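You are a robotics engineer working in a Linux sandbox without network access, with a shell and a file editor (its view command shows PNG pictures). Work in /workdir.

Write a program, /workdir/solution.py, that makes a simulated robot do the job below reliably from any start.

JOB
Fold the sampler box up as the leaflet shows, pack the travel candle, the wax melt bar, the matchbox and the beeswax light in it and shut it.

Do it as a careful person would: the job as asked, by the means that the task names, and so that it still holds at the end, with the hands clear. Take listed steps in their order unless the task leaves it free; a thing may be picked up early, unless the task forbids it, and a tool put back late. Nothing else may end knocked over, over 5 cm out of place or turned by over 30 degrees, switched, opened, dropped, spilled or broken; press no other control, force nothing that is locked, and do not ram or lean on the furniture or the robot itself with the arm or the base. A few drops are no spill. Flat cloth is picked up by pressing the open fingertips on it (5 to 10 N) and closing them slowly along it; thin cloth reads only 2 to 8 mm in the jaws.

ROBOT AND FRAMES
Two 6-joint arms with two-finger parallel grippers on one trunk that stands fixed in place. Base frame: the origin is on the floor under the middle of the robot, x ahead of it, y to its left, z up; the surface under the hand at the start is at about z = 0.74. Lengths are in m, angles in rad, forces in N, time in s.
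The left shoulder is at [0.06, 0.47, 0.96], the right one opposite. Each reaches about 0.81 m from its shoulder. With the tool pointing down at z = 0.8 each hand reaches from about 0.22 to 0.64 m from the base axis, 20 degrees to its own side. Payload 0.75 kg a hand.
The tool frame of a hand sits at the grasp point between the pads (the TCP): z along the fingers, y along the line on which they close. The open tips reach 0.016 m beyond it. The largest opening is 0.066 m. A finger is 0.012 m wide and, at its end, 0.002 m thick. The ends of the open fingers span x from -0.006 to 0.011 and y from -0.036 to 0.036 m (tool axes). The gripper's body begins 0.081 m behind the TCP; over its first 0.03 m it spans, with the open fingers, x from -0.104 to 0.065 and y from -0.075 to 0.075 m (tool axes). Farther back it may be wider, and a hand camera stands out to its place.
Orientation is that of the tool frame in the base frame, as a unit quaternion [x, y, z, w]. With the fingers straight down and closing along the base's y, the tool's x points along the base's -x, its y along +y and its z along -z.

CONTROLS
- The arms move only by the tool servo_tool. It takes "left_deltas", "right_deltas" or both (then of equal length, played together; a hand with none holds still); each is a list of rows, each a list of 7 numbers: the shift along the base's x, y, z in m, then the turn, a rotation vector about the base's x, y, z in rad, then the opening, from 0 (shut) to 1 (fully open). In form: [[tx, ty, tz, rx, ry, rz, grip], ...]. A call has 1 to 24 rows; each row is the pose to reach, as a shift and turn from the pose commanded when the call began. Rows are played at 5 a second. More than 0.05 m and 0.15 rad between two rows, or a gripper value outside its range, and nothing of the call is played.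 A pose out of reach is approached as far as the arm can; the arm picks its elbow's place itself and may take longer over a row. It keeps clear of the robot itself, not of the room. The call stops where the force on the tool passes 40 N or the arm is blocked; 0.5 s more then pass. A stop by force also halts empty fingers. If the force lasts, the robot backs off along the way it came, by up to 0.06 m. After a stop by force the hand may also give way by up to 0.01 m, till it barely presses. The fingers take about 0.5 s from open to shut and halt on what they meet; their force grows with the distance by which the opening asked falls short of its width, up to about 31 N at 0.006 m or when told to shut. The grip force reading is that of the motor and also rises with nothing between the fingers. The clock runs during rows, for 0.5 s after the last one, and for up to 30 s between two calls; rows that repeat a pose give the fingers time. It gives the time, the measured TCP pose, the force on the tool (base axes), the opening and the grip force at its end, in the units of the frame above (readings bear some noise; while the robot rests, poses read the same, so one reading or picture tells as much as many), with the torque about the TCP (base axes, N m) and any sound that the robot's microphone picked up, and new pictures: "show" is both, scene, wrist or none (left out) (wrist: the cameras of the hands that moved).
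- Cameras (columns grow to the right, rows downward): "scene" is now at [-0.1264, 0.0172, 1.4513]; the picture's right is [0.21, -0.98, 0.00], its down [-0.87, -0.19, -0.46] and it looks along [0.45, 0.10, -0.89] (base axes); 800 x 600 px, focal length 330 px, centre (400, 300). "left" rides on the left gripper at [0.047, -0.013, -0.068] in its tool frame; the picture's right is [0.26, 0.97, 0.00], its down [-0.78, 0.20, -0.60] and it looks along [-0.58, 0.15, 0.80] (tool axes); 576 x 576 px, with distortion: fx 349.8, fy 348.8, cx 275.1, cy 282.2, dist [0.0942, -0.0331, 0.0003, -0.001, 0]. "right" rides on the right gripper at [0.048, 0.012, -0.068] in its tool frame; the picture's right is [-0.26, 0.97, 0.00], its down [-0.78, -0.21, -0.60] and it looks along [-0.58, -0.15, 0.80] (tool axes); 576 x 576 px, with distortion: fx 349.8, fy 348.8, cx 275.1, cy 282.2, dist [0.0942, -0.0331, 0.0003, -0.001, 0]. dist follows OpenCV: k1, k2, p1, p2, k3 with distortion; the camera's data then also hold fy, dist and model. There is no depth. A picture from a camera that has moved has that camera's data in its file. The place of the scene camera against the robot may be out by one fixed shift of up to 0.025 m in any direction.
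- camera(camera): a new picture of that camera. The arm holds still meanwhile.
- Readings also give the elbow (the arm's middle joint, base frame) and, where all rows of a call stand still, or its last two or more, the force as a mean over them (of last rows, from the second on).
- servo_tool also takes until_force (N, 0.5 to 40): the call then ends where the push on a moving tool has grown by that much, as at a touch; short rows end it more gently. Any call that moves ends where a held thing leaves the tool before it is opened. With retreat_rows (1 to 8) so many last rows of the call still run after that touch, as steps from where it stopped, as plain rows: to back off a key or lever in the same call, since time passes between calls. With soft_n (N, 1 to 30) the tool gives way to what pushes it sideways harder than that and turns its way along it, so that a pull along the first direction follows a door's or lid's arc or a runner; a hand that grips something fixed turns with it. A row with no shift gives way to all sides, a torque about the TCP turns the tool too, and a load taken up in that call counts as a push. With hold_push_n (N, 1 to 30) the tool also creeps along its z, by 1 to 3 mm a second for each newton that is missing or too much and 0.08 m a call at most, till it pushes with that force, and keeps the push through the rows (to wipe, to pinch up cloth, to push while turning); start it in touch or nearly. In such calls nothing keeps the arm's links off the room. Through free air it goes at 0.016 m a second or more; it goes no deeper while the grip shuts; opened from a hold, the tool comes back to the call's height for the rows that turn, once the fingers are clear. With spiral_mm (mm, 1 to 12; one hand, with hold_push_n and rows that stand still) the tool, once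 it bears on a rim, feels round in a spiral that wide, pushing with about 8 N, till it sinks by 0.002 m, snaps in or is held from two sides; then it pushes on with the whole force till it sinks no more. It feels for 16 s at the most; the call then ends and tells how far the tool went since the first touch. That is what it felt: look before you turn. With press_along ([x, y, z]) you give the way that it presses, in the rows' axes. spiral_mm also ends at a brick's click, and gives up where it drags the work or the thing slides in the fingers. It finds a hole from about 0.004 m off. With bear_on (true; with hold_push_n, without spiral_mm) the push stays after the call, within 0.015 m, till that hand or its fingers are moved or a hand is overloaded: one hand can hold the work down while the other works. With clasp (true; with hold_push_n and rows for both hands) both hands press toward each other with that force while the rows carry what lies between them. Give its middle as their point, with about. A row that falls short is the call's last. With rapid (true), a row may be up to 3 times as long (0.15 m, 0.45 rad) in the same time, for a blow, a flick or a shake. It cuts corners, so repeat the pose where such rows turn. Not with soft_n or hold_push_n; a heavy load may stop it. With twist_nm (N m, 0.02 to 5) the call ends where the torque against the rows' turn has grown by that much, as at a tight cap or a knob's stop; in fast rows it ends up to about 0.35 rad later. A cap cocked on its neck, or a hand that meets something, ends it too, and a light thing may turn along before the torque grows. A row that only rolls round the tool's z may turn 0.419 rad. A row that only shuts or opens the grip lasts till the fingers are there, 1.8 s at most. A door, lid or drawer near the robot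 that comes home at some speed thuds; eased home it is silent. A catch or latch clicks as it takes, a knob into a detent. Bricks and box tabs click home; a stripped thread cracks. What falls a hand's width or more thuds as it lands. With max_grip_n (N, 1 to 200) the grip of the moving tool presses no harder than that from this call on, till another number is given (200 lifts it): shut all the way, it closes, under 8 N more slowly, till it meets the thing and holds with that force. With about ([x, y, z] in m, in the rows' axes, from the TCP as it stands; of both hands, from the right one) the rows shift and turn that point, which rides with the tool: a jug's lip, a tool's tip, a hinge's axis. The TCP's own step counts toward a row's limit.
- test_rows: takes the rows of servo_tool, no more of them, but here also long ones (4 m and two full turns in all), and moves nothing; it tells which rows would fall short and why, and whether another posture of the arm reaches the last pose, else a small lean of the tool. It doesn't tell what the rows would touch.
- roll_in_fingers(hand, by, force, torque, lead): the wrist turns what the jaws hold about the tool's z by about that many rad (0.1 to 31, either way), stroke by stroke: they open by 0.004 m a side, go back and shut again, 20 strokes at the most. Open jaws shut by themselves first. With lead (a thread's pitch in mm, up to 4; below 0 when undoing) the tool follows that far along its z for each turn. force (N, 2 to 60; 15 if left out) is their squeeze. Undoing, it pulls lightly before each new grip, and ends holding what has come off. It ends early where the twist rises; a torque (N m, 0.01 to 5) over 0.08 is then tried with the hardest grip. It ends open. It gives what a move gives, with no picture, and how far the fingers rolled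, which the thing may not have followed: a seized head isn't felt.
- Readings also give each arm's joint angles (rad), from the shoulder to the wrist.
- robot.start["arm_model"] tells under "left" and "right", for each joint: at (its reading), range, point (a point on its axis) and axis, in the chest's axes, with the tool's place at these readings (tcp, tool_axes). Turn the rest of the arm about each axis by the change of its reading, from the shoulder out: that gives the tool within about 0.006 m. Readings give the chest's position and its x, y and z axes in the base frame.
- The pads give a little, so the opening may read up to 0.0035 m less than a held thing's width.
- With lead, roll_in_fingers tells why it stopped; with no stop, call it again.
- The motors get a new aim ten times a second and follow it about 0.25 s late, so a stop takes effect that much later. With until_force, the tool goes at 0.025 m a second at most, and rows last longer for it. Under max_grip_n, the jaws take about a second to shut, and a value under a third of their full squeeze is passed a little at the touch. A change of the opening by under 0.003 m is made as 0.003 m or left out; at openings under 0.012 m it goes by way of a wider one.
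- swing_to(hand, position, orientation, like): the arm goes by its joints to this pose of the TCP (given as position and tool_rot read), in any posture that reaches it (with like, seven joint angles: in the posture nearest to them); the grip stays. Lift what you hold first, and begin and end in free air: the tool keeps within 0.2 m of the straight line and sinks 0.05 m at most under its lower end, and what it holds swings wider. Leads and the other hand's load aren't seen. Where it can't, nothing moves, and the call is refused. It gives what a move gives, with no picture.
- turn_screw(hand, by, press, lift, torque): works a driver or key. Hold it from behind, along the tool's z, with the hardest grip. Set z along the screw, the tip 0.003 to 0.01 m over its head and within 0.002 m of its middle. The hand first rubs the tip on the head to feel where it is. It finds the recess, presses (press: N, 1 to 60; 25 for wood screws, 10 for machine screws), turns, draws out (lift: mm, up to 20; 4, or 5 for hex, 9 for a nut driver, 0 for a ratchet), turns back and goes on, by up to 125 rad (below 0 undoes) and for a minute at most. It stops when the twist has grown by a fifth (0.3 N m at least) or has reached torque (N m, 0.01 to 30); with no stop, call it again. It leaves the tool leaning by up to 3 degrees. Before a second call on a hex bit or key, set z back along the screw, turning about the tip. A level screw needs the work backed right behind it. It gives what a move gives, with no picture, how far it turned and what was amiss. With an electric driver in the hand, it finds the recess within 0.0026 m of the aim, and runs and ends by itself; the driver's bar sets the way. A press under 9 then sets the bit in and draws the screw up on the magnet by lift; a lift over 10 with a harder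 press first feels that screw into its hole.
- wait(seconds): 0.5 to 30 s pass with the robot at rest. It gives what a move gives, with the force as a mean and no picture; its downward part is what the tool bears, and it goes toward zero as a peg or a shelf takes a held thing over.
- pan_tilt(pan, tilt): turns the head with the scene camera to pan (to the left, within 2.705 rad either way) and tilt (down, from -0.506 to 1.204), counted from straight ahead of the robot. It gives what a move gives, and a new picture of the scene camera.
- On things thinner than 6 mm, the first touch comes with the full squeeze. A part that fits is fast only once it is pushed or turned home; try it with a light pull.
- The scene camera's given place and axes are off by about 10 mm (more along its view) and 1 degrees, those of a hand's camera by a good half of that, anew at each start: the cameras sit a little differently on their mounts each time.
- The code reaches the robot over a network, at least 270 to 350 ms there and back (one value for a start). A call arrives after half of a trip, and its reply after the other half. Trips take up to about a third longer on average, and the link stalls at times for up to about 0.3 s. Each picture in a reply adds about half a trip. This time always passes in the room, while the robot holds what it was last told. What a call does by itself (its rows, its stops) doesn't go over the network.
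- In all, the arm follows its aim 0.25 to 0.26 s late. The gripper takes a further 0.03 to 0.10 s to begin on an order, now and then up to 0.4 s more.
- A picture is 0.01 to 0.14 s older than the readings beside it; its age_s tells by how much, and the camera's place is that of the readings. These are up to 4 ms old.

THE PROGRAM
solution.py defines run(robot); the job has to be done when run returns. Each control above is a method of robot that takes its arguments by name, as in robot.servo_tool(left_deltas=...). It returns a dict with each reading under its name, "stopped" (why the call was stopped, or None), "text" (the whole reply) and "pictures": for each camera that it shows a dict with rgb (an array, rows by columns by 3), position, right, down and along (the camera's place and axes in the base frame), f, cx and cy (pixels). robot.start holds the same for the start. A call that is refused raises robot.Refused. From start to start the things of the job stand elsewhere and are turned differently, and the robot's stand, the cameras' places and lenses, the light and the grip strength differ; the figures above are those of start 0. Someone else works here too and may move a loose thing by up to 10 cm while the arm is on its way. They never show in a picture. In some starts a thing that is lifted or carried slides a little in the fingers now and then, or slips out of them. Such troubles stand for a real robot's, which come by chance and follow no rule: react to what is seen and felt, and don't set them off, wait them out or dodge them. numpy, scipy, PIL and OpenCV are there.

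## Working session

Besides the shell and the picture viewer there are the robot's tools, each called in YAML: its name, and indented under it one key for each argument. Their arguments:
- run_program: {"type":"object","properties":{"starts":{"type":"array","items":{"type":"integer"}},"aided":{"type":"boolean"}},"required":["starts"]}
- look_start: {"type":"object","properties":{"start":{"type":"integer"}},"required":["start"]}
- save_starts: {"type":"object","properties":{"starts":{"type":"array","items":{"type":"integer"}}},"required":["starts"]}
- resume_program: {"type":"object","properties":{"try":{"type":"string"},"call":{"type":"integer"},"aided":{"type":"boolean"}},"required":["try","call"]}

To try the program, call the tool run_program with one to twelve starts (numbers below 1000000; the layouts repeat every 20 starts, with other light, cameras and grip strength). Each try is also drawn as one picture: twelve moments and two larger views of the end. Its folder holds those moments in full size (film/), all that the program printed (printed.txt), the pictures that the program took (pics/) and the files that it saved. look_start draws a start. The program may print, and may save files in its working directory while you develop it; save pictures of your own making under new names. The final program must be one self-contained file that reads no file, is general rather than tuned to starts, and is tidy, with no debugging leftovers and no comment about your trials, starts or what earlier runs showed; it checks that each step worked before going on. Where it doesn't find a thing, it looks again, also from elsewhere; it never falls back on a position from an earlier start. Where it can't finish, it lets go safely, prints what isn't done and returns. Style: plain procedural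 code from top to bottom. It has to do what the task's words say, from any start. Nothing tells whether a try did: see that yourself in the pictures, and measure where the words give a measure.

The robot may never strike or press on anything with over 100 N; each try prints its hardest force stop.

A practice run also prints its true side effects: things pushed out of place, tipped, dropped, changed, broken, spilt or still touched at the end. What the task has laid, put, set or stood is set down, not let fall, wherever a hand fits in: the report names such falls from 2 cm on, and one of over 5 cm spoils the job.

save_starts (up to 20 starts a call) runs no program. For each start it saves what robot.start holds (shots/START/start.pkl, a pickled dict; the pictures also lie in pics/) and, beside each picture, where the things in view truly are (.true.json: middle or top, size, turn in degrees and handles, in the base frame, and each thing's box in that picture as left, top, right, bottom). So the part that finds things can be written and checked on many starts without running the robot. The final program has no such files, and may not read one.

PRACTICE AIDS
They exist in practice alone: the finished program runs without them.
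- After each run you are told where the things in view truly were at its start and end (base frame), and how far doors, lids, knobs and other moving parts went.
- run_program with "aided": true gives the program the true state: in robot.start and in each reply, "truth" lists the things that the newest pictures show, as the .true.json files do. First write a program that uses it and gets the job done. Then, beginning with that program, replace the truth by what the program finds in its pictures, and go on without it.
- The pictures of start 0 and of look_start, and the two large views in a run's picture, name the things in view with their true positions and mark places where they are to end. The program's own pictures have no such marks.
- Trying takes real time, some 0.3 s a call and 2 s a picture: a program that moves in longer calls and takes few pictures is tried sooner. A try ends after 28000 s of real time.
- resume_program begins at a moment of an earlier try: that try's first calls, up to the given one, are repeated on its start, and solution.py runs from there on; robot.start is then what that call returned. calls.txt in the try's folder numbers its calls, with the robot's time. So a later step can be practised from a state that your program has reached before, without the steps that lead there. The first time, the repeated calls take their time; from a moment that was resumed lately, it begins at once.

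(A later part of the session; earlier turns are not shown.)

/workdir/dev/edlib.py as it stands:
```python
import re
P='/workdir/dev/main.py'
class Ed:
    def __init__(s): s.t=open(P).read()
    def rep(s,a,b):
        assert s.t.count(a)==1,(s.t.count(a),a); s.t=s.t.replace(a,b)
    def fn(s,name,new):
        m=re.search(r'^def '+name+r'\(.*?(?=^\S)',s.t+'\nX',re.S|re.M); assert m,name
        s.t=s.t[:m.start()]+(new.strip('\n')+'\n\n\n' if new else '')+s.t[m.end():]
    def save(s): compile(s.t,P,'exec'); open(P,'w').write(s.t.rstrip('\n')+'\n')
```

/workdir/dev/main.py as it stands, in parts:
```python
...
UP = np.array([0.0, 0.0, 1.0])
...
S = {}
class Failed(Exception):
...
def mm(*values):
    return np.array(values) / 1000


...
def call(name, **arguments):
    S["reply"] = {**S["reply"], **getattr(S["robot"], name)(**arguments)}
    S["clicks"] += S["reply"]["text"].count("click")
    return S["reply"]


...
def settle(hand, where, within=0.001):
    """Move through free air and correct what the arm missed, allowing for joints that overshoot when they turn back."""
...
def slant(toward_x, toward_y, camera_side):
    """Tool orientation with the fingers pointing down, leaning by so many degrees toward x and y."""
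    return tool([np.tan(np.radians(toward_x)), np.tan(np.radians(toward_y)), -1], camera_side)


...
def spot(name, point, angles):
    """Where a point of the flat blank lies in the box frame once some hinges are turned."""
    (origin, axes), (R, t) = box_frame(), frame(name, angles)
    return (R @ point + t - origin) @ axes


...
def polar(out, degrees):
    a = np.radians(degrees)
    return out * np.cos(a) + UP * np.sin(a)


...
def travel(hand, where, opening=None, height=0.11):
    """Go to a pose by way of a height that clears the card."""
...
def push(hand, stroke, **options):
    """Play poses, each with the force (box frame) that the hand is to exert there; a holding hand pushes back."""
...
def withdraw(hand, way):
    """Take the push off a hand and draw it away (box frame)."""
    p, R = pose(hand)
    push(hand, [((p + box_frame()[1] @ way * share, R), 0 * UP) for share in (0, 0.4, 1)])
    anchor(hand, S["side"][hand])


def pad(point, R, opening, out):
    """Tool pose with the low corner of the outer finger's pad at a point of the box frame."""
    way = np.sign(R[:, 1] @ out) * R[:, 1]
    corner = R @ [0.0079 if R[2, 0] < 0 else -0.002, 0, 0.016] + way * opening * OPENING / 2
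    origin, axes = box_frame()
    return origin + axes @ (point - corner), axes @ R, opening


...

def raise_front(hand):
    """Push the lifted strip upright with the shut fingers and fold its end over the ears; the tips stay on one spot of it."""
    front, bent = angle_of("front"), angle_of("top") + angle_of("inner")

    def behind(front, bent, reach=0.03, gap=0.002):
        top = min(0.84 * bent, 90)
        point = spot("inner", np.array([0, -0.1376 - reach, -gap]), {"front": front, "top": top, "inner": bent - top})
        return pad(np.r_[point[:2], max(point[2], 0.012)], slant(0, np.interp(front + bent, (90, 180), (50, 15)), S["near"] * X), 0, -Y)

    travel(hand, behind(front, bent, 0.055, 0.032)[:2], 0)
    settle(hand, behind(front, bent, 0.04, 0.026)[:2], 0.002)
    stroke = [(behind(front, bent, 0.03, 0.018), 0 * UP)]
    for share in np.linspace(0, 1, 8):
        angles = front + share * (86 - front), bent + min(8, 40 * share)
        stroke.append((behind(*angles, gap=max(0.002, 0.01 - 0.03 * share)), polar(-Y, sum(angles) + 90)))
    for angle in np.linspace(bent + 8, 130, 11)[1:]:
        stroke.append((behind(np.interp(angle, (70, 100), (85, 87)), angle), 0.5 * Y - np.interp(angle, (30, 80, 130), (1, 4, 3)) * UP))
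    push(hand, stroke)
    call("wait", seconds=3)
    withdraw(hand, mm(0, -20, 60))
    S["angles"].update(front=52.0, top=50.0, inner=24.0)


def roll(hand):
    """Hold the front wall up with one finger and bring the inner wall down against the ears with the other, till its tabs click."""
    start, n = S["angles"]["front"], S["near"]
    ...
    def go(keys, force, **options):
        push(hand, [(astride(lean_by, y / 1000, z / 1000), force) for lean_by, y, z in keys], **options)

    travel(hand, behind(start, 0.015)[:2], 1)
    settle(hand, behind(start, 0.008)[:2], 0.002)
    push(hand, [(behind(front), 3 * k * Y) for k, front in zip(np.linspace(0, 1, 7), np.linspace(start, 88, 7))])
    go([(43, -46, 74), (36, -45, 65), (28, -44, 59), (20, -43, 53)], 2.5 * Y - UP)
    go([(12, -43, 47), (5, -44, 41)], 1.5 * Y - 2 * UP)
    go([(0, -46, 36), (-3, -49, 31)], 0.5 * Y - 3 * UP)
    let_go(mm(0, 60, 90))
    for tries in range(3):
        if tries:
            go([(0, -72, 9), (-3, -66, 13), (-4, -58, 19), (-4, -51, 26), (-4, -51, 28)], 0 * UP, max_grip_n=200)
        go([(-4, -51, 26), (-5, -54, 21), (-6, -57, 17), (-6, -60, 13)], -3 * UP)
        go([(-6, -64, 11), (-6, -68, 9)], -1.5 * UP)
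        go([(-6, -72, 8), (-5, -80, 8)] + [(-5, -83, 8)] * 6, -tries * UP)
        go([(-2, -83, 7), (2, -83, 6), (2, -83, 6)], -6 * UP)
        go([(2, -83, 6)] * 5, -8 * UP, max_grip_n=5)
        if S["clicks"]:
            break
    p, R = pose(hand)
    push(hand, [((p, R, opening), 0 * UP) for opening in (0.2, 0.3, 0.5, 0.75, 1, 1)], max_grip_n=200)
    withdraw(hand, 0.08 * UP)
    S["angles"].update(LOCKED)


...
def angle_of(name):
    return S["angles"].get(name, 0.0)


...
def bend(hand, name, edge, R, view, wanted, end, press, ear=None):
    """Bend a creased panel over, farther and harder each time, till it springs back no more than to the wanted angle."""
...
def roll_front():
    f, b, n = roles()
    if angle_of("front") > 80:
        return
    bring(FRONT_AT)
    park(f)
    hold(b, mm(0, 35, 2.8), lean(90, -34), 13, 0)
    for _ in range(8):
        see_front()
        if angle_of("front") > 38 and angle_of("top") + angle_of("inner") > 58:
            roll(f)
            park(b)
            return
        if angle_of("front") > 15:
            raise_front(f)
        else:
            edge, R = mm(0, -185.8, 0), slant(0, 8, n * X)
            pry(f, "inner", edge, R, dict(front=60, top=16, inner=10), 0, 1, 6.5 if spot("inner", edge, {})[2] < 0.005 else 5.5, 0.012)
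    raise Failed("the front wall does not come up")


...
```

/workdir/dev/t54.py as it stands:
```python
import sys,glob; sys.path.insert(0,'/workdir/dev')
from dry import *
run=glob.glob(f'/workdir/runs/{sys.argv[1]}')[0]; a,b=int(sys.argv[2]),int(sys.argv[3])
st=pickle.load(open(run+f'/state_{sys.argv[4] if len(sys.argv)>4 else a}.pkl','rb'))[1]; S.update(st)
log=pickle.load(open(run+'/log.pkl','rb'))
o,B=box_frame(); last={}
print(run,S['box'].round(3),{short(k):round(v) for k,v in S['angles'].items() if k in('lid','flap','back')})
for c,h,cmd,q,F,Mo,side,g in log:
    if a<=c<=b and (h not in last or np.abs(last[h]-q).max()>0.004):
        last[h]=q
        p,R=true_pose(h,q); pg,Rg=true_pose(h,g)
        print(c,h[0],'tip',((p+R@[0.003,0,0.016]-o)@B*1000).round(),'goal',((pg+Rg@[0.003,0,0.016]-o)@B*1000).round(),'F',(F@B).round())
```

```bash
cd /workdir/dev; cat > e1.py <<'E'
from edlib import *
e=Ed()
e.fn('raise_front','''def raise_front(hand):
    """Push the lifted strip upright and fold its end over the ears; one fingertip bears on the ridge so that the narrow top takes the bend."""
    front, bent = angle_of("front"), angle_of("top") + angle_of("inner")

    def behind(front, bent, reach=0.03, gap=0.002, opening=0.0):
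        top = min(0.84 * bent, 90)
        point = spot("inner", np.array([0, -0.1376 - reach, -gap]), {"front": front, "top": top, "inner": bent - top})
        R = slant(0, np.interp(front + bent, (90, 130, 160, 190), (50, 40, 20, -10)), S["near"] * X)
        return pad(np.r_[point[:2], max(point[2], 0.012)], R, opening, Y)

    travel(hand, behind(front, bent, 0.055, 0.032)[:2], 0)
    settle(hand, behind(front, bent, 0.04, 0.026)[:2], 0.002)
    stroke = [(behind(front, bent, 0.03, 0.018), 0 * UP)]
    for share in np.linspace(0, 1, 8):
        angles = front + share * (86 - front), bent + min(8, 40 * share)
        where = behind(*angles, 0.03, max(0.002, 0.01 - 0.03 * share), np.interp(share, (0.4, 0.7), (0, 0.39)))
        stroke.append((where, polar(-Y, sum(angles) + 90)))
    for angle in np.linspace(bent + 8, 106, 13)[1:]:
        where = behind(np.interp(angle, (70, 100), (85, 86)), angle, 0.03, np.interp(angle, (30, 70), (0.002, 0)), 0.39)
        stroke.append((where, 0.5 * Y - np.interp(angle, (30, 55, 85, 106), (1, 3, 11, 13)) * UP))
    push(hand, stroke)
    call("wait", seconds=3)
    withdraw(hand, mm(0, -20, 60))
    S["angles"].update(front=52.0, top=48.0, inner=12.0)
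''')
e.rep('''    for tries in range(3):
        if tries:
            go([(0, -72, 9), (-3, -66, 13), (-4, -58, 19), (-4, -51, 26), (-4, -51, 28)], 0 * UP, max_grip_n=200)
        go([(-4, -51, 26), (-5, -54, 21), (-6, -57, 17), (-6, -60, 13)], -3 * UP)
        go([(-6, -64, 11), (-6, -68, 9)], -1.5 * UP)
        go([(-6, -72, 8), (-5, -80, 8)] + [(-5, -83, 8)] * 6, -tries * UP)
        go([(-2, -83, 7), (2, -83, 6), (2, -83, 6)], -6 * UP)
        go([(2, -83, 6)] * 5, -8 * UP, max_grip_n=5)
        if S["clicks"]:
            break
''','''    go([(-4, -51, 26), (-5, -54, 21), (-6, -57, 17), (-6, -60, 14)], -3 * UP)
    go([(-6, -64, 12), (-6, -68, 11)], -1.5 * UP)
    go([(-6, -72, 10), (-5, -80, 10)] + [(-5, -83, 10)] * 6, 0 * UP)
    go([(-2, -83, 9), (2, -83, 8), (2, -83, 8)], -6 * UP)
    go([(2, -83, 8)] * 5, -8 * UP, max_grip_n=5)
''')
e.rep('angle_of("top") + angle_of("inner") > 58','angle_of("top") + angle_of("inner") > 42')
e.save()
E
python e1.py; sed -n '/^def side_of(/,/^def raise_sides/p' main.py
```

```text
def side_of(hand):
    return 1 if hand == "left" else -1


def hand_for(name):
    return "left" if S["items"][name][1] > 0.03 else "right"


def park(*hands, height=0.146):
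    for hand in hands:
        k = side_of(hand)
        travel(hand, (np.array([0.41, 0.27 * k, TABLE + height]), slant(0, -10 * k, Y * k)), 1, height - 0.036)


def make_way(*hands):
    """Park those of some hands that are over the middle of the table."""
    park(*[hand for hand in hands if goal(hand)[0][1] * side_of(hand) < 0.25])


def step_aside():
    """Raise both hands out of the scene camera's way."""
    paths = {}
    for hand in HANDS:
        p, R = goal(hand)
        above = (np.r_[p[:2], max(p[2], TABLE + 0.13)], R)
        paths[hand] = between((p, R), above) + swing(hand, above, (np.array([0.33, 0.44 * side_of(hand), TABLE + 0.27]), DOWN))
    drive(paths)


def survey(view, names):
    """Find things on the table, first in a view of the scene camera and then with the head turned to either side."""
    missing = list(names)
    for pan in (None, -0.45, 0.45, 0.0):
        if pan is not None:
            call("pan_tilt", pan=pan, tilt=HEAD_TILT)
            view = scene_view()
        for name in list(missing):
            place = find_item(view, name, S["items"][name] * [1, 1, 0], 0.2) if name in S["items"] else None
            if place is None:
                place = find_item(view, name, np.r_[MAP_CENTRE, 0], 0.62)
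            if place is not None:
                S["items"][name] = place
                missing.remove(name)
        if pan is None and not missing:
            return
    if missing:
        raise Failed(f"the {missing[0]} is not seen")


def grasps(hand, name, place):
    """Ways to take a thing, the handiest first: tool orientation, width, and the turn that it is off by."""
    centre, options = np.r_[place[:2], TABLE + GRASP_Z], []
    others = [(S["items"][other][:2], ITEMS[other]["radius"]) for other in S["items"] if other != name]
    walls = clearance(footprint([part for part in box_parts() if part[:, 2].max() > 0.02], [S["box"]]))
    inward, pivot = unit(np.r_[shoulder(hand)[:2] - place[:2], 0]), S["arm"][hand]["point"][1]
    for (angle, width), skew, flip in product(ITEMS[name]["grips"], (0, 12, -12, 24, -24), (0, 180)):
        if skew and width > 0.045:
            continue
        level = turn(UP, np.degrees(place[2]) + angle + skew + flip - 90) @ DOWN
        tips = [centre[:2] + s * (width / 2 + 0.012) * level[:2, 1] for s in (1, -1)]
        cost = abs(skew) / 6 + 0.4 * (1 - level[:, 0] @ inward) + 3 * (width > ITEMS[name]["grips"][0][1])
        cost += 6 * sum(np.linalg.norm(tip - other) < radius + 0.006 for tip in tips for other, radius in others)
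        cost += 400 * np.maximum(0.02 - on_map(walls, tips), 0).sum()
        for tilt, sideways in product((0, 12, -12, 24, -24, 35, -35), (0, 10, -10)):
            R = level @ turn(Y, tilt) @ turn(X, sideways)
            if np.linalg.norm(centre - 0.2 * R[:, 2] - pivot) < 0.59:
                body = centre + np.array([[-0.14, 0, -0.12], [0, 0.09, -0.09], [0, -0.09, -0.09], [0.075, 0, -0.09]]) @ R.T
                crowded = ((body[:, 0] > 0.58) & (on_map(S["room"], body) < 0.01)).sum()
                options.append((cost + abs(tilt) / 8 + abs(sideways) / 2 + 5 * crowded, R, width, skew))
    return [option[1:] for option in sorted(options, key=lambda option: option[0])]


def choose_grasp(hand, name, place):
    """The handiest grasp that the arm reaches without straightening its wrist."""
    start, centre = goal(hand), np.r_[place[:2], TABLE + GRASP_Z]
    for grasp in grasps(hand, name, place)[:25]:
        above = (centre - 0.1 * grasp[0][:, 2], grasp[0])
        try:
            steps = plan(hand, swing(hand, start, above) + between(above, (centre, grasp[0])))
        except Failed:
            continue
        if min(abs(step[1][4]) for step in steps[-5:]) > 0.2:
            return grasp
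    raise Failed(f"the {name} is out of reach")


def spy(hand, name, reach):
    """Look for a thing near where it was with a hand's camera; tells how far off it is, or None."""
    last = S["items"][name]
    place = find_item(hand_view(hand), name, last, reach)
    if place is None:
        return None
    place[2] = last[2] + wrap(place[2] - last[2], np.radians(ITEMS[name]["period"])) * (ITEMS[name]["period"] > 1)
    S["items"][name] = place
    return np.linalg.norm((place - last) * [1, 1, 0.03])


def holds(hand, width):
    return abs(S["reply"][hand + "_width"] + 0.0015 - width) < 0.006


def pick(hand, name):
    """Close in on a thing by sight and grip it."""
    height = 0.1
    for _ in range(6):
        R, width, skew = choose_grasp(hand, name, S["items"][name])
        centre = np.r_[S["items"][name][:2], TABLE + GRASP_Z]
        if height > 0.05:
            travel(hand, (centre - height * R[:, 2], R), 1)
        else:
            drive({hand: swing(hand, goal(hand), (centre - height * R[:, 2], R))})
        off = spy(hand, name, 0.14 if height > 0.05 else 0.03)
        if off is None and height > 0.05:
            raise Failed(f"the {name} is not where it was")
        if off is not None and height < 0.05 and off < 0.012:
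            break
        height = 0.1 if off is None or off > 0.04 else 0.04
    else:
        raise Failed(f"the {name} is not seen clearly")
    centre = np.r_[S["items"][name][:2], TABLE + GRASP_Z + 0.012 * abs(R[2, 1])]
    settle(hand, (centre - 0.036 * R[:, 2], R), 0.002)
    opening = min(1.0, (width + (0.012 if skew else 0.022)) / OPENING)
    drive({hand: [(centre - back * R[:, 2], R, opening) for back in (0.036, 0.024, 0.012, 0, 0)]})
    shut_fingers(hand, 14)
    if not holds(hand, width):
        raise Failed(f"the {name} is not gripped")
    S["load"] = dict(hand=hand, name=name, R=R, width=width)


def release(hand, wider):
    """Open the fingers a little where they are and lift them clear."""
    (p, R), opening = pose(hand), min(1.0, (S["reply"][hand + "_width"] + wider) / OPENING)
    drive({hand: [(p, R, opening)] * 3 + [(p + z * UP, R) for z in (0.015, 0.035, 0.06) if p[2] < TABLE + 0.2]}, max_grip_n=200)


def check_load():
    if not holds(S["load"]["hand"], S["load"]["width"]):
        raise Failed(f"the {S['load']['name']} has slipped from the fingers")


def set_down(p, R):
    """Lower the held thing till it stands, and let go of it."""
    hand, name = S["load"]["hand"], S["load"]["name"]
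    drive({hand: between(goal(hand), (p + 0.012 * UP, R), 0.02)}, touch=True)
    drive({hand: [(p + z * UP, R) for z in (0.012, 0.006, 0.001, -0.004, -0.004)]}, touch=True)
    check_load()
    if pose(hand)[0][2] > p[2] + 0.009:
        raise Failed(f"something is in the {name}'s way")
    S["load"], S["items"][name] = None, np.r_[p[:2], S["items"][name][2]]
    release(hand, 0.0105)


def free_spot(hand, name, nearest, farthest):
    """The next place where a thing is in nothing's way, within some distances from a hand's shoulder."""
    spots = np.array(list(product(np.arange(0.28, 0.62, 0.01), side_of(hand) * np.arange(0.1, 0.66, 0.01))))
    gaps = [on_map(S["room"], spots) + 0.01, on_map(S["busy"], spots) - 0.005]
    gaps += [np.linalg.norm(spots - place[:2], axis=1) - ITEMS[other]["radius"] - 0.005 for other, place in S["items"].items() if other != name]
    tight = np.maximum(0.025 + ITEMS[name]["radius"] - np.array(gaps), 0).sum(0)
    reach = np.linalg.norm(spots - shoulder(hand)[:2], axis=1)
    beyond = spots + 0.14 * unit(spots - shoulder(hand)[:2])
    awkward = np.abs(reach - np.clip(reach, nearest, farthest)) + 0.3 * (beyond[:, 0] > 0.56) * np.maximum(0.04 - on_map(S["room"], beyond), 0)
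    return spots[(np.linalg.norm(spots - S["items"][name][:2], axis=1) + 30 * (tight + awkward)).argmin()]


def put_aside():
    """Stand the held thing on a free spot, turned so that it is easy to take again."""
    hand, name, R = S["load"]["hand"], S["load"]["name"], S["load"]["R"]
    leaning = R[2, 2] > -0.995
    p = np.r_[free_spot(hand, name, *((0.55, 0.575) if leaning else (0.28, 0.55))), TABLE + GRASP_Z + 0.012 * abs(R[2, 1])]
    away, facing = p - shoulder(hand), R[:, 2] if leaning else -R[:, 0]
    change = bearing(away) - bearing(facing)
    R = rot(change * UP) @ R
    S["items"][name][2] += change
    height = CARRY_Z if S["angles"] else 0.055
    travel(hand, (np.r_[p[:2], TABLE + height], R), None, height)
    set_down(p, R)


def slot(name, height):
    """The tool's pose over a thing's place in the box."""
    origin, axes = box_frame()
    return origin + axes @ [-S["near"] * SLOTS[name][0], -S["near"] * SLOTS[name][1], height], axes @ slant(0, 0, S["near"] * X)


def is_in_box(name):
    origin, axes = box_frame()
    return np.all(np.abs((S["items"][name][:2] - origin[:2]) @ axes[:2, :2]) < (0.073, 0.063))


# ---------------------------------------------------------------- the job

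HEAD_TILT, TRIES, AJAR = 1.0, 4, 156.0
# Where the box stands for each part of the work: ahead of the robot, and toward the hand at its front wall.
SIDES_AT, FRONT_AT, WINGS_AT, PACKING_AT = (0.407, 0.086), (0.412, -0.025), (0.405, 0.135), (0.39, 0.0)


def roles():
    """The hand at the front wall, the hand at the lid, and the way along the box's x toward the robot."""
    return HANDS[S["near"] < 0], HANDS[S["near"] > 0], S["near"]


def station(place):
    return np.array([place[0], place[1] * S["near"], np.pi * (S["near"] > 0)])


def angle_of(name):
    return S["angles"].get(name, 0.0)


def scene_box():
    """A view of the scene camera with the hands out of its way, and the box's place in it."""
    step_aside()
    for _ in range(2):
        view = scene_view()
        place, score = find_box(view, S["box"], 0.15, 40) if S["angles"] else find_box(view, np.array([0.43, 0, 0]), 0.3, 180)
        if score > 0.4:
            return view, place
    raise Failed("the box is not seen")


def find_blank():
    """Find the flat blank, and set both arms and the scene camera right by it."""
    S["scene"] = np.zeros(6)
    call("pan_tilt", pan=0.0, tilt=HEAD_TILT)
    S["box"] = first = scene_box()[1]
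    S["near"] = 1 if np.cos(first[2]) < 0 else -1
    sights = []
    for hand, way in zip(roles(), (-1, 1)):
        k = side_of(hand)
        p, R = at(np.array([0, way * 0.195, 0.145]), slant(0, 0, way * Y))
        away = (p - shoulder(hand)) * [1, 1, 0]
        tour = [(p - unit(away) * max(np.linalg.norm(away) - 0.54, 0), R)]
        tour += [(mm(x, k * y, 140) + TABLE * UP, slant(toward_x, k * toward_y, camera_side)) for x, y, toward_x, toward_y, camera_side in (
            (390, 130, 0, 0, -X), (430, 140, 0, -45, -X), (440, 40, 0, -30, -k * Y), (420, 80, 0, 20, -X), (350, 60, 25, 15, -X))]
        for where in tour:
            travel(hand, where, 1)
            if look(hand, first=True):
                (origin, axes), (p, R) = box_frame(), pose(hand)
                sights.append((hand, joints(hand), (p - origin) @ axes, axes.T @ R))
                calibrate(sights)
        if sum(sight[0] == hand for sight in sights) < 3:
            raise Failed(f"the {hand} camera does not show the blank")
        park(hand)
    view, second = scene_box()
    if np.abs((second - first) * [1, 1, 0.2]).max() > 0.012:
        raise Failed("the blank has moved")
    S["scene"] = fit_box(view, {}, {}, np.r_[0, 0, 0, S["box"][:2] - second[:2], 0], (0.01, 0.01, 0.07, 0.02, 0.02, 0.015), (8, 6, 4, 3, 2, 2))[0]
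    view = corrected(view, S["scene"])
    survey(view, ITEMS)
    S["room"] = map_room(view)
    change = way_to(station(SIDES_AT))
    S["busy"] = clearance(footprint(box_parts(), [S["box"] + share * change for share in shares(change)] + [station(FRONT_AT)]))


def clear_away(name):
    """Move a thing aside where it lies in the way of the folding."""
    if on_map(S["busy"], S["items"][name]) < ITEMS[name]["radius"] + 0.012:
        hand = hand_for(name)
        pick(hand, name)
        put_aside()
        if spy(hand, name, 0.05) is None:
            raise Failed(f"the {name} is not where it was put")


def bring(place):
    """Slide the box to where the next step is within reach of both hands."""
    (f, b, n), target = roles(), station(place)
    start, sent, weights = S["box"], None, np.array([1, 1, 0.2])
    for near_enough in (0.009, 0.009, 0.009, 0.012, 0.015, 0.02):
        if S["locked"]:
            hand, point, R = f, mm(75 * n, -70, 135), slant(0, 0, n * X)
        elif angle_of(("side", n)) > 75:
            hand, point, R = b, mm(50 * n, 90, 115), slant(0, -5, Y)
        else:
            hand, point, R = f, mm(0, -120, 90), slant(0, 10, -Y)
        make_way(b if hand == f else f)
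        watch(hand, point, R)
        if np.abs(way_to(target) * weights).max() < near_enough:
            return
        if S["locked"]:
            carry(f, "front", mm(0, -112, 0), n * X, target)
        elif angle_of(("side", n)) > 75:
            carry(b, ("side", n), mm(124 * n, 40, 0), Y, target)
        else:
            followed = 1.0 if sent is None else np.clip(-way_to(start) * weights @ sent / (sent @ sent), 0.6, 1.0)
            start, sent = S["box"], way_to(target) / followed * weights
            drag({b: (mm(0, 200, 2.8), slant(0, -10, Y), 7), f: (mm(0, -120, 2.8), R, 10)}, start + sent / weights)
    raise Failed("the box does not slide to its place")


def crease(hand, name, edge, R, view, end=80.0, over=20.0):
    """Pry a flat panel up till it stays high enough for a finger to get behind it."""
    for _ in range(7):
        watch(hand, *view, unknown={name: (0, 110)})
        if angle_of(name) >= 28:
            return
        pry(hand, name, edge, R, {name: end}, over, 0.5, 8.5 if angle_of(name) < 4 else 6.5)
    raise Failed(f"the panel {name} does not lift")


def bend(hand, name, edge, R, view, wanted, end, press, ear=None):
    """Bend a creased panel over, farther and harder each time, till it springs back no more than to the wanted angle."""
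    for more in (0, 4, 8):
        if angle_of(name) < wanted:
            sweep(hand, name, edge, R, end + more, press * (1 + more / 16), 4)
            watch(hand, *view, unknown={name: (20, 120), **({ear: (-45, 0)} if ear else {})})
    if angle_of(name) < wanted - 4:
        raise Failed(f"the panel {name} does not stay up")


def raise_sides():
```

```bash
cd /workdir; grep -n -v "look\|mount\|cal " runs/118_start39/trace.txt | cut -c1-200 | head -30; echo; grep -n -v "look\|mount\|cal " runs/118_start37/trace.txt | cut -c1-200 | tail -22 | head -14; echo; sed -n '62,100p' runs/118_start38/trace.txt | cut -c1-220
```

```text
1:#0 == find_blank t=0 real=0
2:#3 find_box 0.94 (470 42 168) T: box=(451 63 0 169)
17:#31 find_box 0.94 (470 42 168) 
18:#31 == clear_away wax melt bar t=69 real=108
19:#43 == clear_away matchbox t=94 real=142
20:#50 clear away: the right hand cannot reach [ 0.6   -0.35   0.795]
21:#51 clear away: the right hand cannot reach [ 0.6   -0.35   0.795]
22:#52 clear away: the right hand cannot reach [ 0.6   -0.35   0.795]
23:#53 clear away: the right hand cannot reach [ 0.6   -0.35   0.795]
24:#53 == recover t=111 real=162
25:#54 recover: the right hand cannot reach [ 0.6   -0.35   0.795]
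26:#55 recover: the right hand cannot reach [ 0.6   -0.35   0.795]
27:#56 recover: the right hand cannot reach [ 0.6   -0.35   0.795]
28:#57 recover: the right hand cannot reach [ 0.6   -0.35   0.795]
29:#57 Not done: moving the matchbox out of the way, moving the travel candle out of the way, moving the beeswax light out of the way, raising the sides, folding in the front ears, folding in the back
30:#58  
31:#58 saved z

19:#31 == clear_away matchbox t=69 real=96
20:#31 == clear_away travel candle t=69 real=96
21:#43 == clear_away beeswax light t=90 real=118
22:#55 == raise_sides t=112 real=142
33:#185 == fold_ears front t=372 real=474
38:#240 == fold_ears back t=510 real=636
42:#284 == lock_front t=622 real=794
48:#355 heard: click, click
49:#356 == fold_wings t=794 real=1055
61:#470 == pack wax melt bar t=1049 real=1407
62:#490 pack: the right hand cannot reach [ 0.614 -0.462  0.821]
63:#491 pack: the right hand cannot reach [ 0.614 -0.462  0.821]
64:#492 pack: the right hand cannot reach [ 0.614 -0.462  0.821]
65:#493 pack: the right hand cannot reach [ 0.614 -0.462  0.821]

#461 == pack matchbox t=1039 real=1451
#479 == pack travel candle t=1078 real=1496
#506 == pack beeswax light t=1134 real=1563
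#525 == shut_lid t=1176 real=1614
#540 look r 0.97 r=(-0 1 -0) d=(-1 3 2) back=0/0 lid=0/-0 T:front=89 fear-=90 box=(391 -3 0 178) 
#550 look r 1.00 r=(-0 0 0) d=(3 2 0) flap=61/62  
#563 look r 0.98 r=(-0 -0 1) d=(0 -1 2) back=16 lid=16/17 T:top=84 inner=95 flap=58 
#581 look l 0.50 FAILED r=(-0 0 4) d=(7 -7 3) lid=45/75 flap=60/58 T:back=40 bear+=86 box=(375 95 0 -161)  !back=90/40
#581 find_box 0.33 (437 -8 197) 
#581 look l 0.38 FAILED r=(-0 0 -4) d=(-10 3 -5) lid=49/75 flap=35/58   !back=91/40
#583 look l 0.50 FAILED r=(-0 0 1) d=(10 14 0) lid=66/75 flap=59/58   !back=89/40
#583 find_box 0.37 (426 -13 198) 
#583 look l 0.42 FAILED r=(0 -0 0) d=(9 6 1) lid=74/75 flap=81/58   !back=90/40
#585 look l 0.61 r=(0 -0 3) d=(9 15 -0) lid=55/75 flap=35/58   !back=90/40
#586 look l 0.60 FAILED r=(-0 0 5) d=(5 -14 1) lid=55/75 flap=36/58   !back=89/40
#586 find_box 0.21 (509 34 157) 
#586 look l 0.33 FAILED r=(-0 -0 0) d=(8 -3 7) lid=55/75 flap=41/58   !back=90/40
#597 look l 0.33 FAILED r=(0 0 -1) d=(4 -17 -2)  T:back=24 lid=40 flap=68 bear+=81 box=(333 121 0 -138)  !back=91/24 !lid=68/40 !flap=36/68 !bear+=90/81
#597 find_box 0.23 (422 -1 177) 
#597 look l 0.29 FAILED r=(0 -0 4) d=(-11 -9 -1)    !back=91/24 !lid=69/40 !flap=36/68 !bear+=90/81
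#597 shut lid: the box is not seen
#601 find_box 0.17 (492 41 166) 
#601 find_box 0.20 (485 42 161) 
#601 find_box 0.33 (485 42 161) 
#601 find_box 0.40 (467 39 162) 
#601 find_box 0.40 (470 58 187) 
#601 find_box 0.52 (480 39 181) 
#601 find_box 0.63 (449 43 161) 
#601 find_box 0.59 (467 30 162) 
#601 find_box 0.63 (449 43 161) 
#603 find_box 0.63 (440 43 153) 
#606 look r 0.37 FAILED r=(0 -0 -0) d=(4 -0 0) back=70[11] lid=55/40[8]   !flap=60/68 !bear+=90/81
#606 find_box 0.07 (456 22 146) 
#606 look r 0.59 FAILED r=(0 -0 -1) d=(1 3 0) back=59 lid=91/40[9]   !flap=60/68 !bear+=90/81
#608 look r 0.53 FAILED r=(0 -0 -0) d=(3 2 0) back=69/24[15] lid=54/40[9]   !flap=60/68 !bear+=89/81
#608 find_box 0.12 (441 43 165) 
#608 look r 0.55 FAILED r=(-0 0 -2) d=(1 -7 0) back=64/24[19] lid=95/40[8]   !flap=60/68 !bear+=89/81
#610 look r 0.42 FAILED r=(0 -0 1) d=(2 1 0) back=68/24[12] lid=55[7]   !flap=60/68 !bear+=90/81
#610 find_box 0.09 (456 27 150) 
```

```bash
cd /workdir/dev; sed -n '/^def fork(/,/^def side_of/p' main.py; sed -n '/^def pack(/,$p' main.py; python t54.py 118_start38 564 581 563 | cut -c1-120
```

```text
def fork(name, point, angles, camera_side, back=0.0):
    """Tool pose with a point of a panel between the pads and the fingers pointing at its hinge."""
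    (R, t), out = frame(name, angles), outward(name)
    return R @ (point + back * out + CARD / 2 * UP) + t, tool(-R @ out, box_frame()[1] @ camera_side)


def clamp(hand, name, point, camera_side, tilt=0.0, force=0.0):
    """Grip a standing wall from above, leaning along it, and bear down on it."""
    p, R = fork(name, point, {}, camera_side)
    R = turn(R[:, 1], tilt) @ R
    travel(hand, (p + 0.045 * UP, R), 0.85)
    settle(hand, (p + 0.036 * UP, R), 0.0015)
    drive({hand: [(p + z * UP, R) for z in (0.02, 0.01, 0)]})
    shut_fingers(hand, 22)
    if force:
        push(hand, [((p, R), -share * force * UP) for share in (0, 0.5, 1)])
        S["holding"] = {hand: ((p, R), force)}


def unclamp(hand):
    S["holding"] = {}
    p, R = pose(hand)
    drive({hand: [(p, R)] + [(p, R, 0.45)] * 3 + [(p + z * R[:, 2] / R[2, 2], R) for z in (0.02, 0.045)]}, max_grip_n=200)


def carry(hand, name, point, camera_side, target):
    """Grip a standing wall from above and slide the box to a place on the table."""
    clamp(hand, name, point, camera_side)
    start, change, path = S["box"], way_to(target), []
    for share in shares(change):
        S["box"] = start + share * change
        path.append(fork(name, point, {}, camera_side))
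    drive({hand: path})
    unclamp(hand)


def lift_lid(hand, end=66.0):
    """Take the lid by its flap and bend the back wall up, pulling so that the lid stays straight."""
    start, flap = S["angles"].get("back", 0.0), S["angles"]["flap"]

    def grip(angle, back=0.0):
        angles = {"back": angle, "flap": flap}
        return fork("flap", np.array([0, 0.308, 0]), angles, S["near"] * X, back)

    travel(hand, grip(start, 0.04), 0.5)
    settle(hand, grip(start, 0.034), 0.0015)
    drive({hand: [grip(start, 0.02), grip(start, 0.01), grip(start)]})
    shut_fingers(hand, 15)
    push(hand, [(grip(angle), min(2.5, angle / 2) * polar(Y, angle)) for angle in np.linspace(start, end, 14)])
    call("wait", seconds=3)
    rest = 0.5 * end
    push(hand, [(grip(angle), 0 * UP) for angle in np.linspace(end, rest, 6)])
    drive({hand: [grip(rest) + (0.5,)] * 3 + [grip(rest, 0.025), grip(rest, 0.05)]}, max_grip_n=200)


def lid_tip(angle, gap=0.0):
    """Pose of the shut fingers behind the lid's end, for the sum of the back wall's and the lid's angles."""
    angles = {"back": min(angle, 89.0), "lid": max(angle - 89.0, 0.0)}
    R = slant(0, -55, Y)
    face = 110.0 - np.degrees(np.arctan2(-R[1, 2], -R[2, 2]))
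    end = spot("lid", np.array([-0.036 * S["near"], FLAP_Y, 0]), angles)
    return at(end - np.interp(angle, (120, 170), (0.035, 0.05)) * polar(Y, max(angle, face)) + gap * Y, R, 0, -Y)


# ---------------------------------------------------------------- the things to pack

# Where each thing goes: how far from the box's middle away from the robot and to its left.
SLOTS = {"wax melt bar": (0.031, -0.031), "matchbox": (-0.042, 0.033), "travel candle": (-0.042, -0.024), "beeswax light": (0.040, 0.029)}
GRASP_Z, CARRY_Z = 0.021, 0.081


def side_of(hand):
def pack(name):
    hand = hand_for(name)
    bring(PACKING_AT)
    make_way(*HANDS)
    for _ in range(3):
        pick(hand, name)
        if S["load"]["R"][2, 2] < -0.995 and S["load"]["width"] == ITEMS[name]["grips"][0][1]:
            break
        put_aside()
    else:
        raise Failed(f"the {name} cannot be taken upright")
    watch(hand, mm(20 * S["near"], 0, 100), slant(0, 0, S["near"] * X), opening=None, height=CARRY_Z)
    check_load()
    settle(hand, slot(name, CARRY_Z), 0.002)
    set_down(*slot(name, CARD + GRASP_Z))
    if spy(hand, name, 0.04) is None or not is_in_box(name):
        raise Failed(f"the {name} is not seen in the box")
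    S["packed"].add(name)


def raise_lid():
    f, b, n = roles()
    view = mm(115 * n, 220, 175), slant(-15 * n, -10, n * X)
    if angle_of("back") < 10:
        bring(PACKING_AT)
    for _ in range(3):
        park(f)
        watch(b, *view, unknown={"back": (0, 90), "lid": (0, 90 if angle_of("lid") > 30 else 60)}, height=0.19)
        if spot("lid", mm(0, 283.5, 0), {})[2] > 0.035:
            return
        watch(f, mm(60 * n, -20, 120), slant(0, 20, Y))
        clamp(f, ("side", n), mm(128 * n, 30, 0), Y, 30, 10)
        watch(b, mm(30 * n, 300, 120), slant(-15 * n, -10, n * X), unknown={"flap": (30, 110)})
        lift_lid(b)
        unclamp(f)
    raise Failed("the lid does not come up")


def hold_tray():
    f, b, n = roles()
    watch(f, mm(60 * n, -80, 120), slant(0, 20, Y))
    clamp(f, ("side", n), mm(128 * n, -45, 0), Y, 40, 10)


def swing_lid():
    """Push the lid over the box by its end till its wings are inside, and keep it there."""
    f, b, n = roles()
    start = angle_of("back") + 0.75 * angle_of("lid")
    far, near = lid_tip(start, 0.06), lid_tip(start, 0.01)
    first, second = [[(lid_tip(angle), polar(Y, angle + 90)) for angle in np.linspace(*span)] for span in ((start, 128, 22), (128, AJAR, 8))]
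    hold_tray()
    travel(b, far, 0, 0.19)
    settle(b, near, 0.003)
    push(b, first)
    unclamp(f)
    park(f)
    push(b, second)
    S["angles"].update(BACK_UP, lid=AJAR - 92)


def pin_back():
    """Push the back wall upright and bear on it: a lid that has sprung open is too soft in its hinge to pull it up."""
    f, b, n = roles()

    def tip(back, gap=0.0):
        return at(spot("lid", np.array([0, LID_Y + 0.004, 0]), {"back": back}) + gap * Y, slant(0, -50, Y), 0, -Y)

    far, near = tip(angle_of("back"), 0.04), tip(angle_of("back"), 0.012)
    stroke = [(tip(back), -2 * Y) for back in np.linspace(angle_of("back"), 98, 16)]
    stroke += [(tip(96), -2 * Y - force * UP) for force in (2, 4, 6, 6)]
    hold_tray()
    travel(b, far, 0, 0.19)
    settle(b, near, 0.003)
    push(b, stroke)
    unclamp(f)
    S["angles"].update(BACK_UP, lid=angle_of("lid") + 6)


def corner_grip(total, flap, reach=23.0, gap=0.0):
    """Pose with one fingertip on the lid and the other so many mm down the flap, for the sum of the back wall's and the lid's angles."""
    low = spot("flap", np.array([0.022 * S["near"], FLAP_Y + reach / 1000, 0]), {"lid": total - angle_of("back"), "flap": flap})
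    lean_by = np.degrees(np.arcsin(reach * np.sin(np.radians(flap)) / 33)) + total - 180
    return pad(low + gap * unit([0, -1, 2.5]), slant(0, lean_by, S["near"] * X), 0.5, -Y)


def take_corner():
    """Take the lid over with the fingertips across its front edge."""
    f, b, n = roles()
    watch(f, mm(80 * n, -100, 150), slant(-15 * n, 20, n * X), unknown={"lid": (45, 80), "flap": (30, 100)}, height=0.15)
    total, flap = angle_of("back") + angle_of("lid"), angle_of("flap")
    if not 132 < total < 167:
        raise Failed("the lid has not come over the box")
    travel(f, corner_grip(total, flap, gap=0.035)[:2], 0.5, 0.15)
    settle(f, corner_grip(total, flap, gap=0.012)[:2], 0.002)
    stroke = [corner_grip(total, flap, gap=0.006)] + [corner_grip(angle, flap) for angle in np.linspace(total, AJAR + 2, 3 + int(abs(AJAR - total) / 3))]
    push(f, [(where, 0 * UP) for where in stroke + stroke[-1:]])
    S["angles"]["lid"] = AJAR + 2 - angle_of("back")


def back_box():
    """Take the other hand off the lid and set its fingertips behind the box."""
    f, b, n = roles()
    R = lean(-90, 42)
    withdraw(b, mm(0, 50, 40))
    travel(b, at(mm(5 * n, 105, 40), R, 0.8), 0.8, 0.12)
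    settle(b, at(mm(5 * n, 92, 40), R, 0.8), 0.002)
    push(b, [(at(mm(5 * n, y, 40), R, 0.8), 0 * UP) for y in (88, 85, 83, 83)])


def tuck_flap():
    """Bend the flap in with the outer fingertip and bring it down behind the front wall."""
    f = roles()[0]
    if not look(f):
        raise Failed("the box is not seen")
    keys = np.array([(AJAR + 2, angle_of("flap"), 23), (AJAR + 2, 92, 23), (161, 110, 23), (169, 108, 23), (175, 96, 10)])
    steps = np.vstack([np.linspace(one, two, 4, endpoint=False) for one, two in zip(keys, keys[1:])] + [keys[-1:]] * 2)
    push(f, [(corner_grip(*step), np.interp(k, (0, 5, 12, 16), (0, 0.8, 0.8, 0)) * Y - UP * (k > 12)) for k, step in enumerate(steps)])


def on_lid(total, lean_by):
    """Pose with the fingertip that is nearer to the hinge on the lid, for the sum of the back wall's and the lid's angles."""
    point = spot("lid", np.array([0.022 * S["near"], FLAP_Y - 0.029, 0]), {"lid": total - angle_of("back")})
    return pad(point, slant(0, lean_by, S["near"] * X), 0.5, Y)


def press_lid():
    """Press a lid home whose flap is behind the front wall."""
    f = roles()[0]
    keys = (175, 10, 1), (176.5, 5, 1), (178, 0, 2), (180, -4, 2), (181, -7, 3), (181, -7, 4), (181, -7, 4)
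    push(f, [(on_lid(total, lean_by), -force * UP) for total, lean_by, force in keys])
    call("wait", seconds=5)
    withdraw(f, 0.06 * UP)


def lid_is_down():
    """Look closely at a lid that the scene camera shows over the box."""
    f, b, n = roles()
    watch(f, mm(80 * n, -100, 120), slant(-15 * n, 20, n * X), unknown={"lid": (60, 95)}, height=0.13)
    return angle_of("back") + angle_of("lid") > 175


def shut_lid():
    f, b, n = roles()
    if angle_of("lid") < 80:
        raise_lid()
        if angle_of("lid") < 30:
            swing_lid()
            take_corner()
            back_box()
        else:
            pin_back()
            take_corner()
        tuck_flap()
        press_lid()
        withdraw(b, mm(0, 40, 40))
        guess_lid()
    for _ in range(3):
        if angle_of("lid") < 70:
            raise Failed("the lid has sprung open")
        if lid_is_down():
            return
        travel(f, on_lid(162, 0)[:2], 0.5, 0.12)
        press_lid()
    raise Failed("the lid stays ajar")


def guess_lid():
    """Tell roughly from the scene camera how a lid stands that has been let go."""
    step_aside()
    view = scene_view()

    def match(angles):
        S["angles"].update(zip(("back", "lid", "flap"), angles))
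        return find_box(view, S["box"], 0.1, 12)[1]

    match(max(((0, 0, 60), (20, 14, 60), (45, 18, 60), (42, 44, 60), (47, 48, 60), (53, 50, 60), (70, 55, 60), (90, 90, 88)), key=match))


def recover():
    """Put down what is held, take both hands off the box and find everything again."""
    S["holding"] = {}
    if S["load"]:
        hand, name = S["load"]["hand"], S["load"]["name"]
        drive({hand: [pose(hand)]})
        if holds(hand, S["load"]["width"]):
            put_aside()
        else:
            S["fallen"].add(name)
            S["load"], S["items"][name] = None, np.r_[pose(hand)[0][:2], 0]
    for hand in HANDS:
        release(hand, 0.014)
    if "back" in S["angles"]:
        guess_lid()
    if "room" in S:
        view, S["box"] = scene_box()
        survey(view, [name for name in ITEMS if name not in S["packed"]])


def attempt(robot, step, *arguments):
    """Do a step, starting it afresh where it fails; tells whether it got done."""
    for tries in range(TRIES):
        try:
            if tries:
                recover()
            step(*arguments)
            return True
        except (Failed, robot.Refused) as trouble:
            print(f"{step.__name__.replace('_', ' ')}: {trouble}")
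    return False


STEPS = [("finding the blank and the things", find_blank),
         *[(f"moving the {name} out of the way", clear_away, name) for name in SLOTS],
         ("raising the sides", raise_sides),
         ("folding in the front ears", fold_ears, "front"),
         ("folding in the back ears", fold_ears, "back"),
         ("rolling the front wall", lock_front),
         ("folding the lid's wings and flap", fold_wings),
         *[(f"packing the {name}", pack, name) for name in SLOTS],
         ("shutting the lid", shut_lid)]


def run(robot):
    begin(robot)
    for index, (_, *step) in enumerate(STEPS):
        if not attempt(robot, *step):
            attempt(robot, recover)
            print("Not done:", ", ".join(entry[0] for entry in STEPS[index:]))
            return
    attempt(robot, step_aside)
    print("The box is folded, packed and shut.")
/workdir/runs/118_start38 [0.392 0.004 3.123] {'flap': 58, 'back': 16, 'lid': 16}
564 l tip [  50. -108.  124.] goal [  51. -107.  123.] F [ 4. -6.  0.]
564 r tip [114. 224. 178.] goal [112. 223. 178.] F [-2. -3. -0.]
565 l tip [ 59. -81. 124.] goal [ 60. -80. 122.] F [ 4. -6.  1.]
567 l tip [ 88. -35.  76.] goal [ 87. -34.  77.] F [-2.  0.  2.]
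568 l tip [ 86. -34.  68.] goal [ 87. -34.  68.] F [ 3. -5.  2.]
569 l tip [ 86. -34.  34.] goal [ 87. -34.  32.] F [ 3. -5.  4.]
570 l tip [ 84. -33.  34.] goal [ 86. -34.  34.] F [ 4. -4.  5.]
572 l tip [ 86. -33.  33.] goal [ 93. -44.  16.] F [-5.  5. 20.]
572 r tip [-35. 296.  99.] goal [-36. 297.  98.] F [-2.  0.  1.]
573 r tip [-35. 297.  74.] goal [-36. 297.  72.] F [4. 1. 2.]
574 r tip [-37. 246.  71.] goal [-36. 247.  72.] F [4. 1. 1.]
575 l tip [ 82. -36.  33.] goal [ 94. -43.  16.] F [-4.  0. 20.]
575 r tip [-49.  15. 166.] goal [-34.   8. 146.] F [ 5. 17. 15.]
576 l tip [ 85. -75.  75.] goal [ 84. -74.  78.] F [-4.  5. -4.]
576 r tip [-39.   6. 155.] goal [-34.   8. 146.] F [1. 3. 6.]
577 l tip [   8. -230.  123.] goal [   7. -232.  122.] F [ 5. -3. -0.]
578 l tip [ -11. -265.  129.] goal [ -13. -267.  129.] F [ 7. -3. -1.]
579 r tip [-35. -17.  99.] goal [-35. -18.  97.] F [3. 6. 5.]
580 l tip [  77. -102.  151.] goal [  81. -102.  151.] F [ 4. -6.  0.]
```

```bash
cd /workdir; for d in runs/112_* runs/118_*; do echo "$d $(sed -n '/== shut_lid/,$p' $d/trace.txt | grep "look" | grep "back=.*lid=\|lid=.*flap=" | grep -v FAILED | head -4 | sed 's/r=(.*) d=([^)]*)//; s/look . ....//' | cut -c1-75 | tr '\n' '|')"; done | cut -c1-330
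```

```text
runs/112_start10 #602   back=0/0 lid=0/-0 T:top=76 inner=103 box=(394 8 0 -180)  !top=84/76 |#628   back=22/24 lid=1/0   !top=84/76 !inner=96/103|#646   lid=64/63 flap=61/63 T:back=90 box=(391 12 0 179)  !top=84/76 !inner|#670   back=88/87 lid=46/90[18] T:wing+=92  !flap=61/89|
runs/112_start11 #623   back=0/0 lid=0/-0 T:front=89 fear+=90 box=(386 12 0 -179) |#648   back=19/18 lid=13/13 T:top=85 inner=95 box=(389 14 0 -180) |#666   lid=65/64 flap=61/64  |#685   lid=67/64 T:back=83 flap=60 bear+=89 bear-=89 box=(380 29 0 -179)  !|
runs/112_start13 #524   back=0/-0 lid=0/0 T:front=89 fear-=90 box=(388 0 0 179) |#551   back=17 lid=13/14 T:top=83 inner=96 |#572   lid=64/64 flap=62/61 T:back=90 box=(398 1 0 179) |#591   lid=85/50 T:back=49 flap=54 bear+=86 box=(390 12 0 -180)  !back=94/4|
runs/112_start14 #590   back=0/-0 lid=0/0 T: box=(394 -5 0 -1) |#613   back=17 lid=15/16 T:top=83 inner=96 flap=61 |#633   lid=67/66 flap=58/61 T:back=90 box=(393 -8 0 0) |#650   lid=88/93 T:flap=87 bear+=90 bear-=90 box=(395 -16 0 1) |
runs/112_start15 #578   back=0/0 lid=0/-0  |#603   back=23/24 lid=2/0  |#625   lid=64/62 flap=57/64 T:back=90 box=(391 7 0 180) |#647   back=45/46 lid=33/34 T:bear+=86  !flap=58/65|
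runs/112_start2 #692   back=0/0 lid=0/-0 T:front=89 fear+=90 box=(388 3 0 -180) |#717   back=19/19 lid=12/12 T:top=86 inner=93 |#736   lid=63/61 flap=65/68 T:back=90 box=(390 14 0 -179) |
runs/112_start3 #625   back=0/0 lid=0/-0 T: box=(390 3 0 -180) |#653   back=19 lid=14/14 T:top=83 inner=96 flap=59 |#674   lid=66/66 flap=58/59 T: box=(390 8 0 180) |#694   lid=56/65 T:back=83 bear+=89 bear-=89 box=(382 23 0 -180)  !back=93/|
runs/112_start5 
runs/112_start6 #613   back=0/0 lid=0/-0 T:front=89 fear+=90 box=(392 3 0 179) |#639   back=17/17 lid=15/14 T:top=84 inner=95 flap=64 |#657   lid=67/72 flap=65/64 T:back=85 wing+=93 wing-=88 box=(407 11 0 -178)|#676   lid=69/61 T:back=82 flap=57 bear+=89 box=(398 21 0 -177)  !back=91/8|
runs/112_start8 #597   back=0/0 lid=0/-0 T:front=89 fear+=90 box=(394 5 0 180) |#620   back=18/18 lid=13/13 T:top=86 inner=93 flap=62 box=(392 8 0 -180) |#639   lid=66/64 flap=55/62 T:back=90 box=(392 15 0 -178) |#654   back=47/50 lid=36/40 T:bear+=86  !flap=55/62|
runs/118_start20 
runs/118_start21 #590   back=0/0 lid=0/-0 T:front=89 fear+=90 box=(382 -7 0 2) |#618   back=20 lid=8/8 T:flap=62 |#637   lid=67/67 flap=59/62 T:back=90 bear+=90 box=(374 -9 0 2) |
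runs/118_start24 #530   back=0/0 lid=0/-0 T:front=89 top=86 inner=94 fear-=90 box=(386 1 0 1|#555   back=18 lid=15/15 T:flap=59 |#572   lid=64/65 flap=56/59 T:back=90 bear-=90 box=(412 10 0 -178) |
runs/118_start25 #564   back=0/0 lid=0/-0 T:front=89 box=(393 3 0 179) |#587   back=20/19 lid=9/10 T: box=(397 7 0 178) |#605   lid=66/66 flap=63/63 T:back=90 bear-=90 box=(398 10 0 179) |
runs/118_start27 #581   back=0/0 lid=0/-0 T: box=(388 2 0 180) |#606   back=19/19 lid=14/14 T:flap=59 box=(387 5 0 180) |#625   lid=65/66 flap=58/59 T:back=90 box=(395 11 0 -180) |
runs/118_start29 
runs/118_start32 #594   back=0/0 lid=0/-0 T:top=82 inner=97 box=(389 -7 0 0) |#619   back=20 lid=12/12 T:flap=60 |#640   lid=67/66 flap=58/60 T:back=90 bear+=90 box=(389 -11 0 0) |
runs/118_start35 
runs/118_start36 #551   back=0/0 lid=0/-0 T:front=89 fear-=90 box=(391 5 0 179) |#575   back=20 lid=11/12 T:top=85 inner=94 flap=60 |#593   lid=65/65 flap=56/60 T:back=90 bear-=90 box=(391 13 0 178) |
runs/118_start37 
runs/118_start38 #540   back=0/0 lid=0/-0 T:front=89 fear-=90 box=(391 -3 0 178) |#563   back=16 lid=16/17 T:top=84 inner=95 flap=58 |#585   lid=55/75 flap=35/58   !back=90/40|
runs/118_start39 
```

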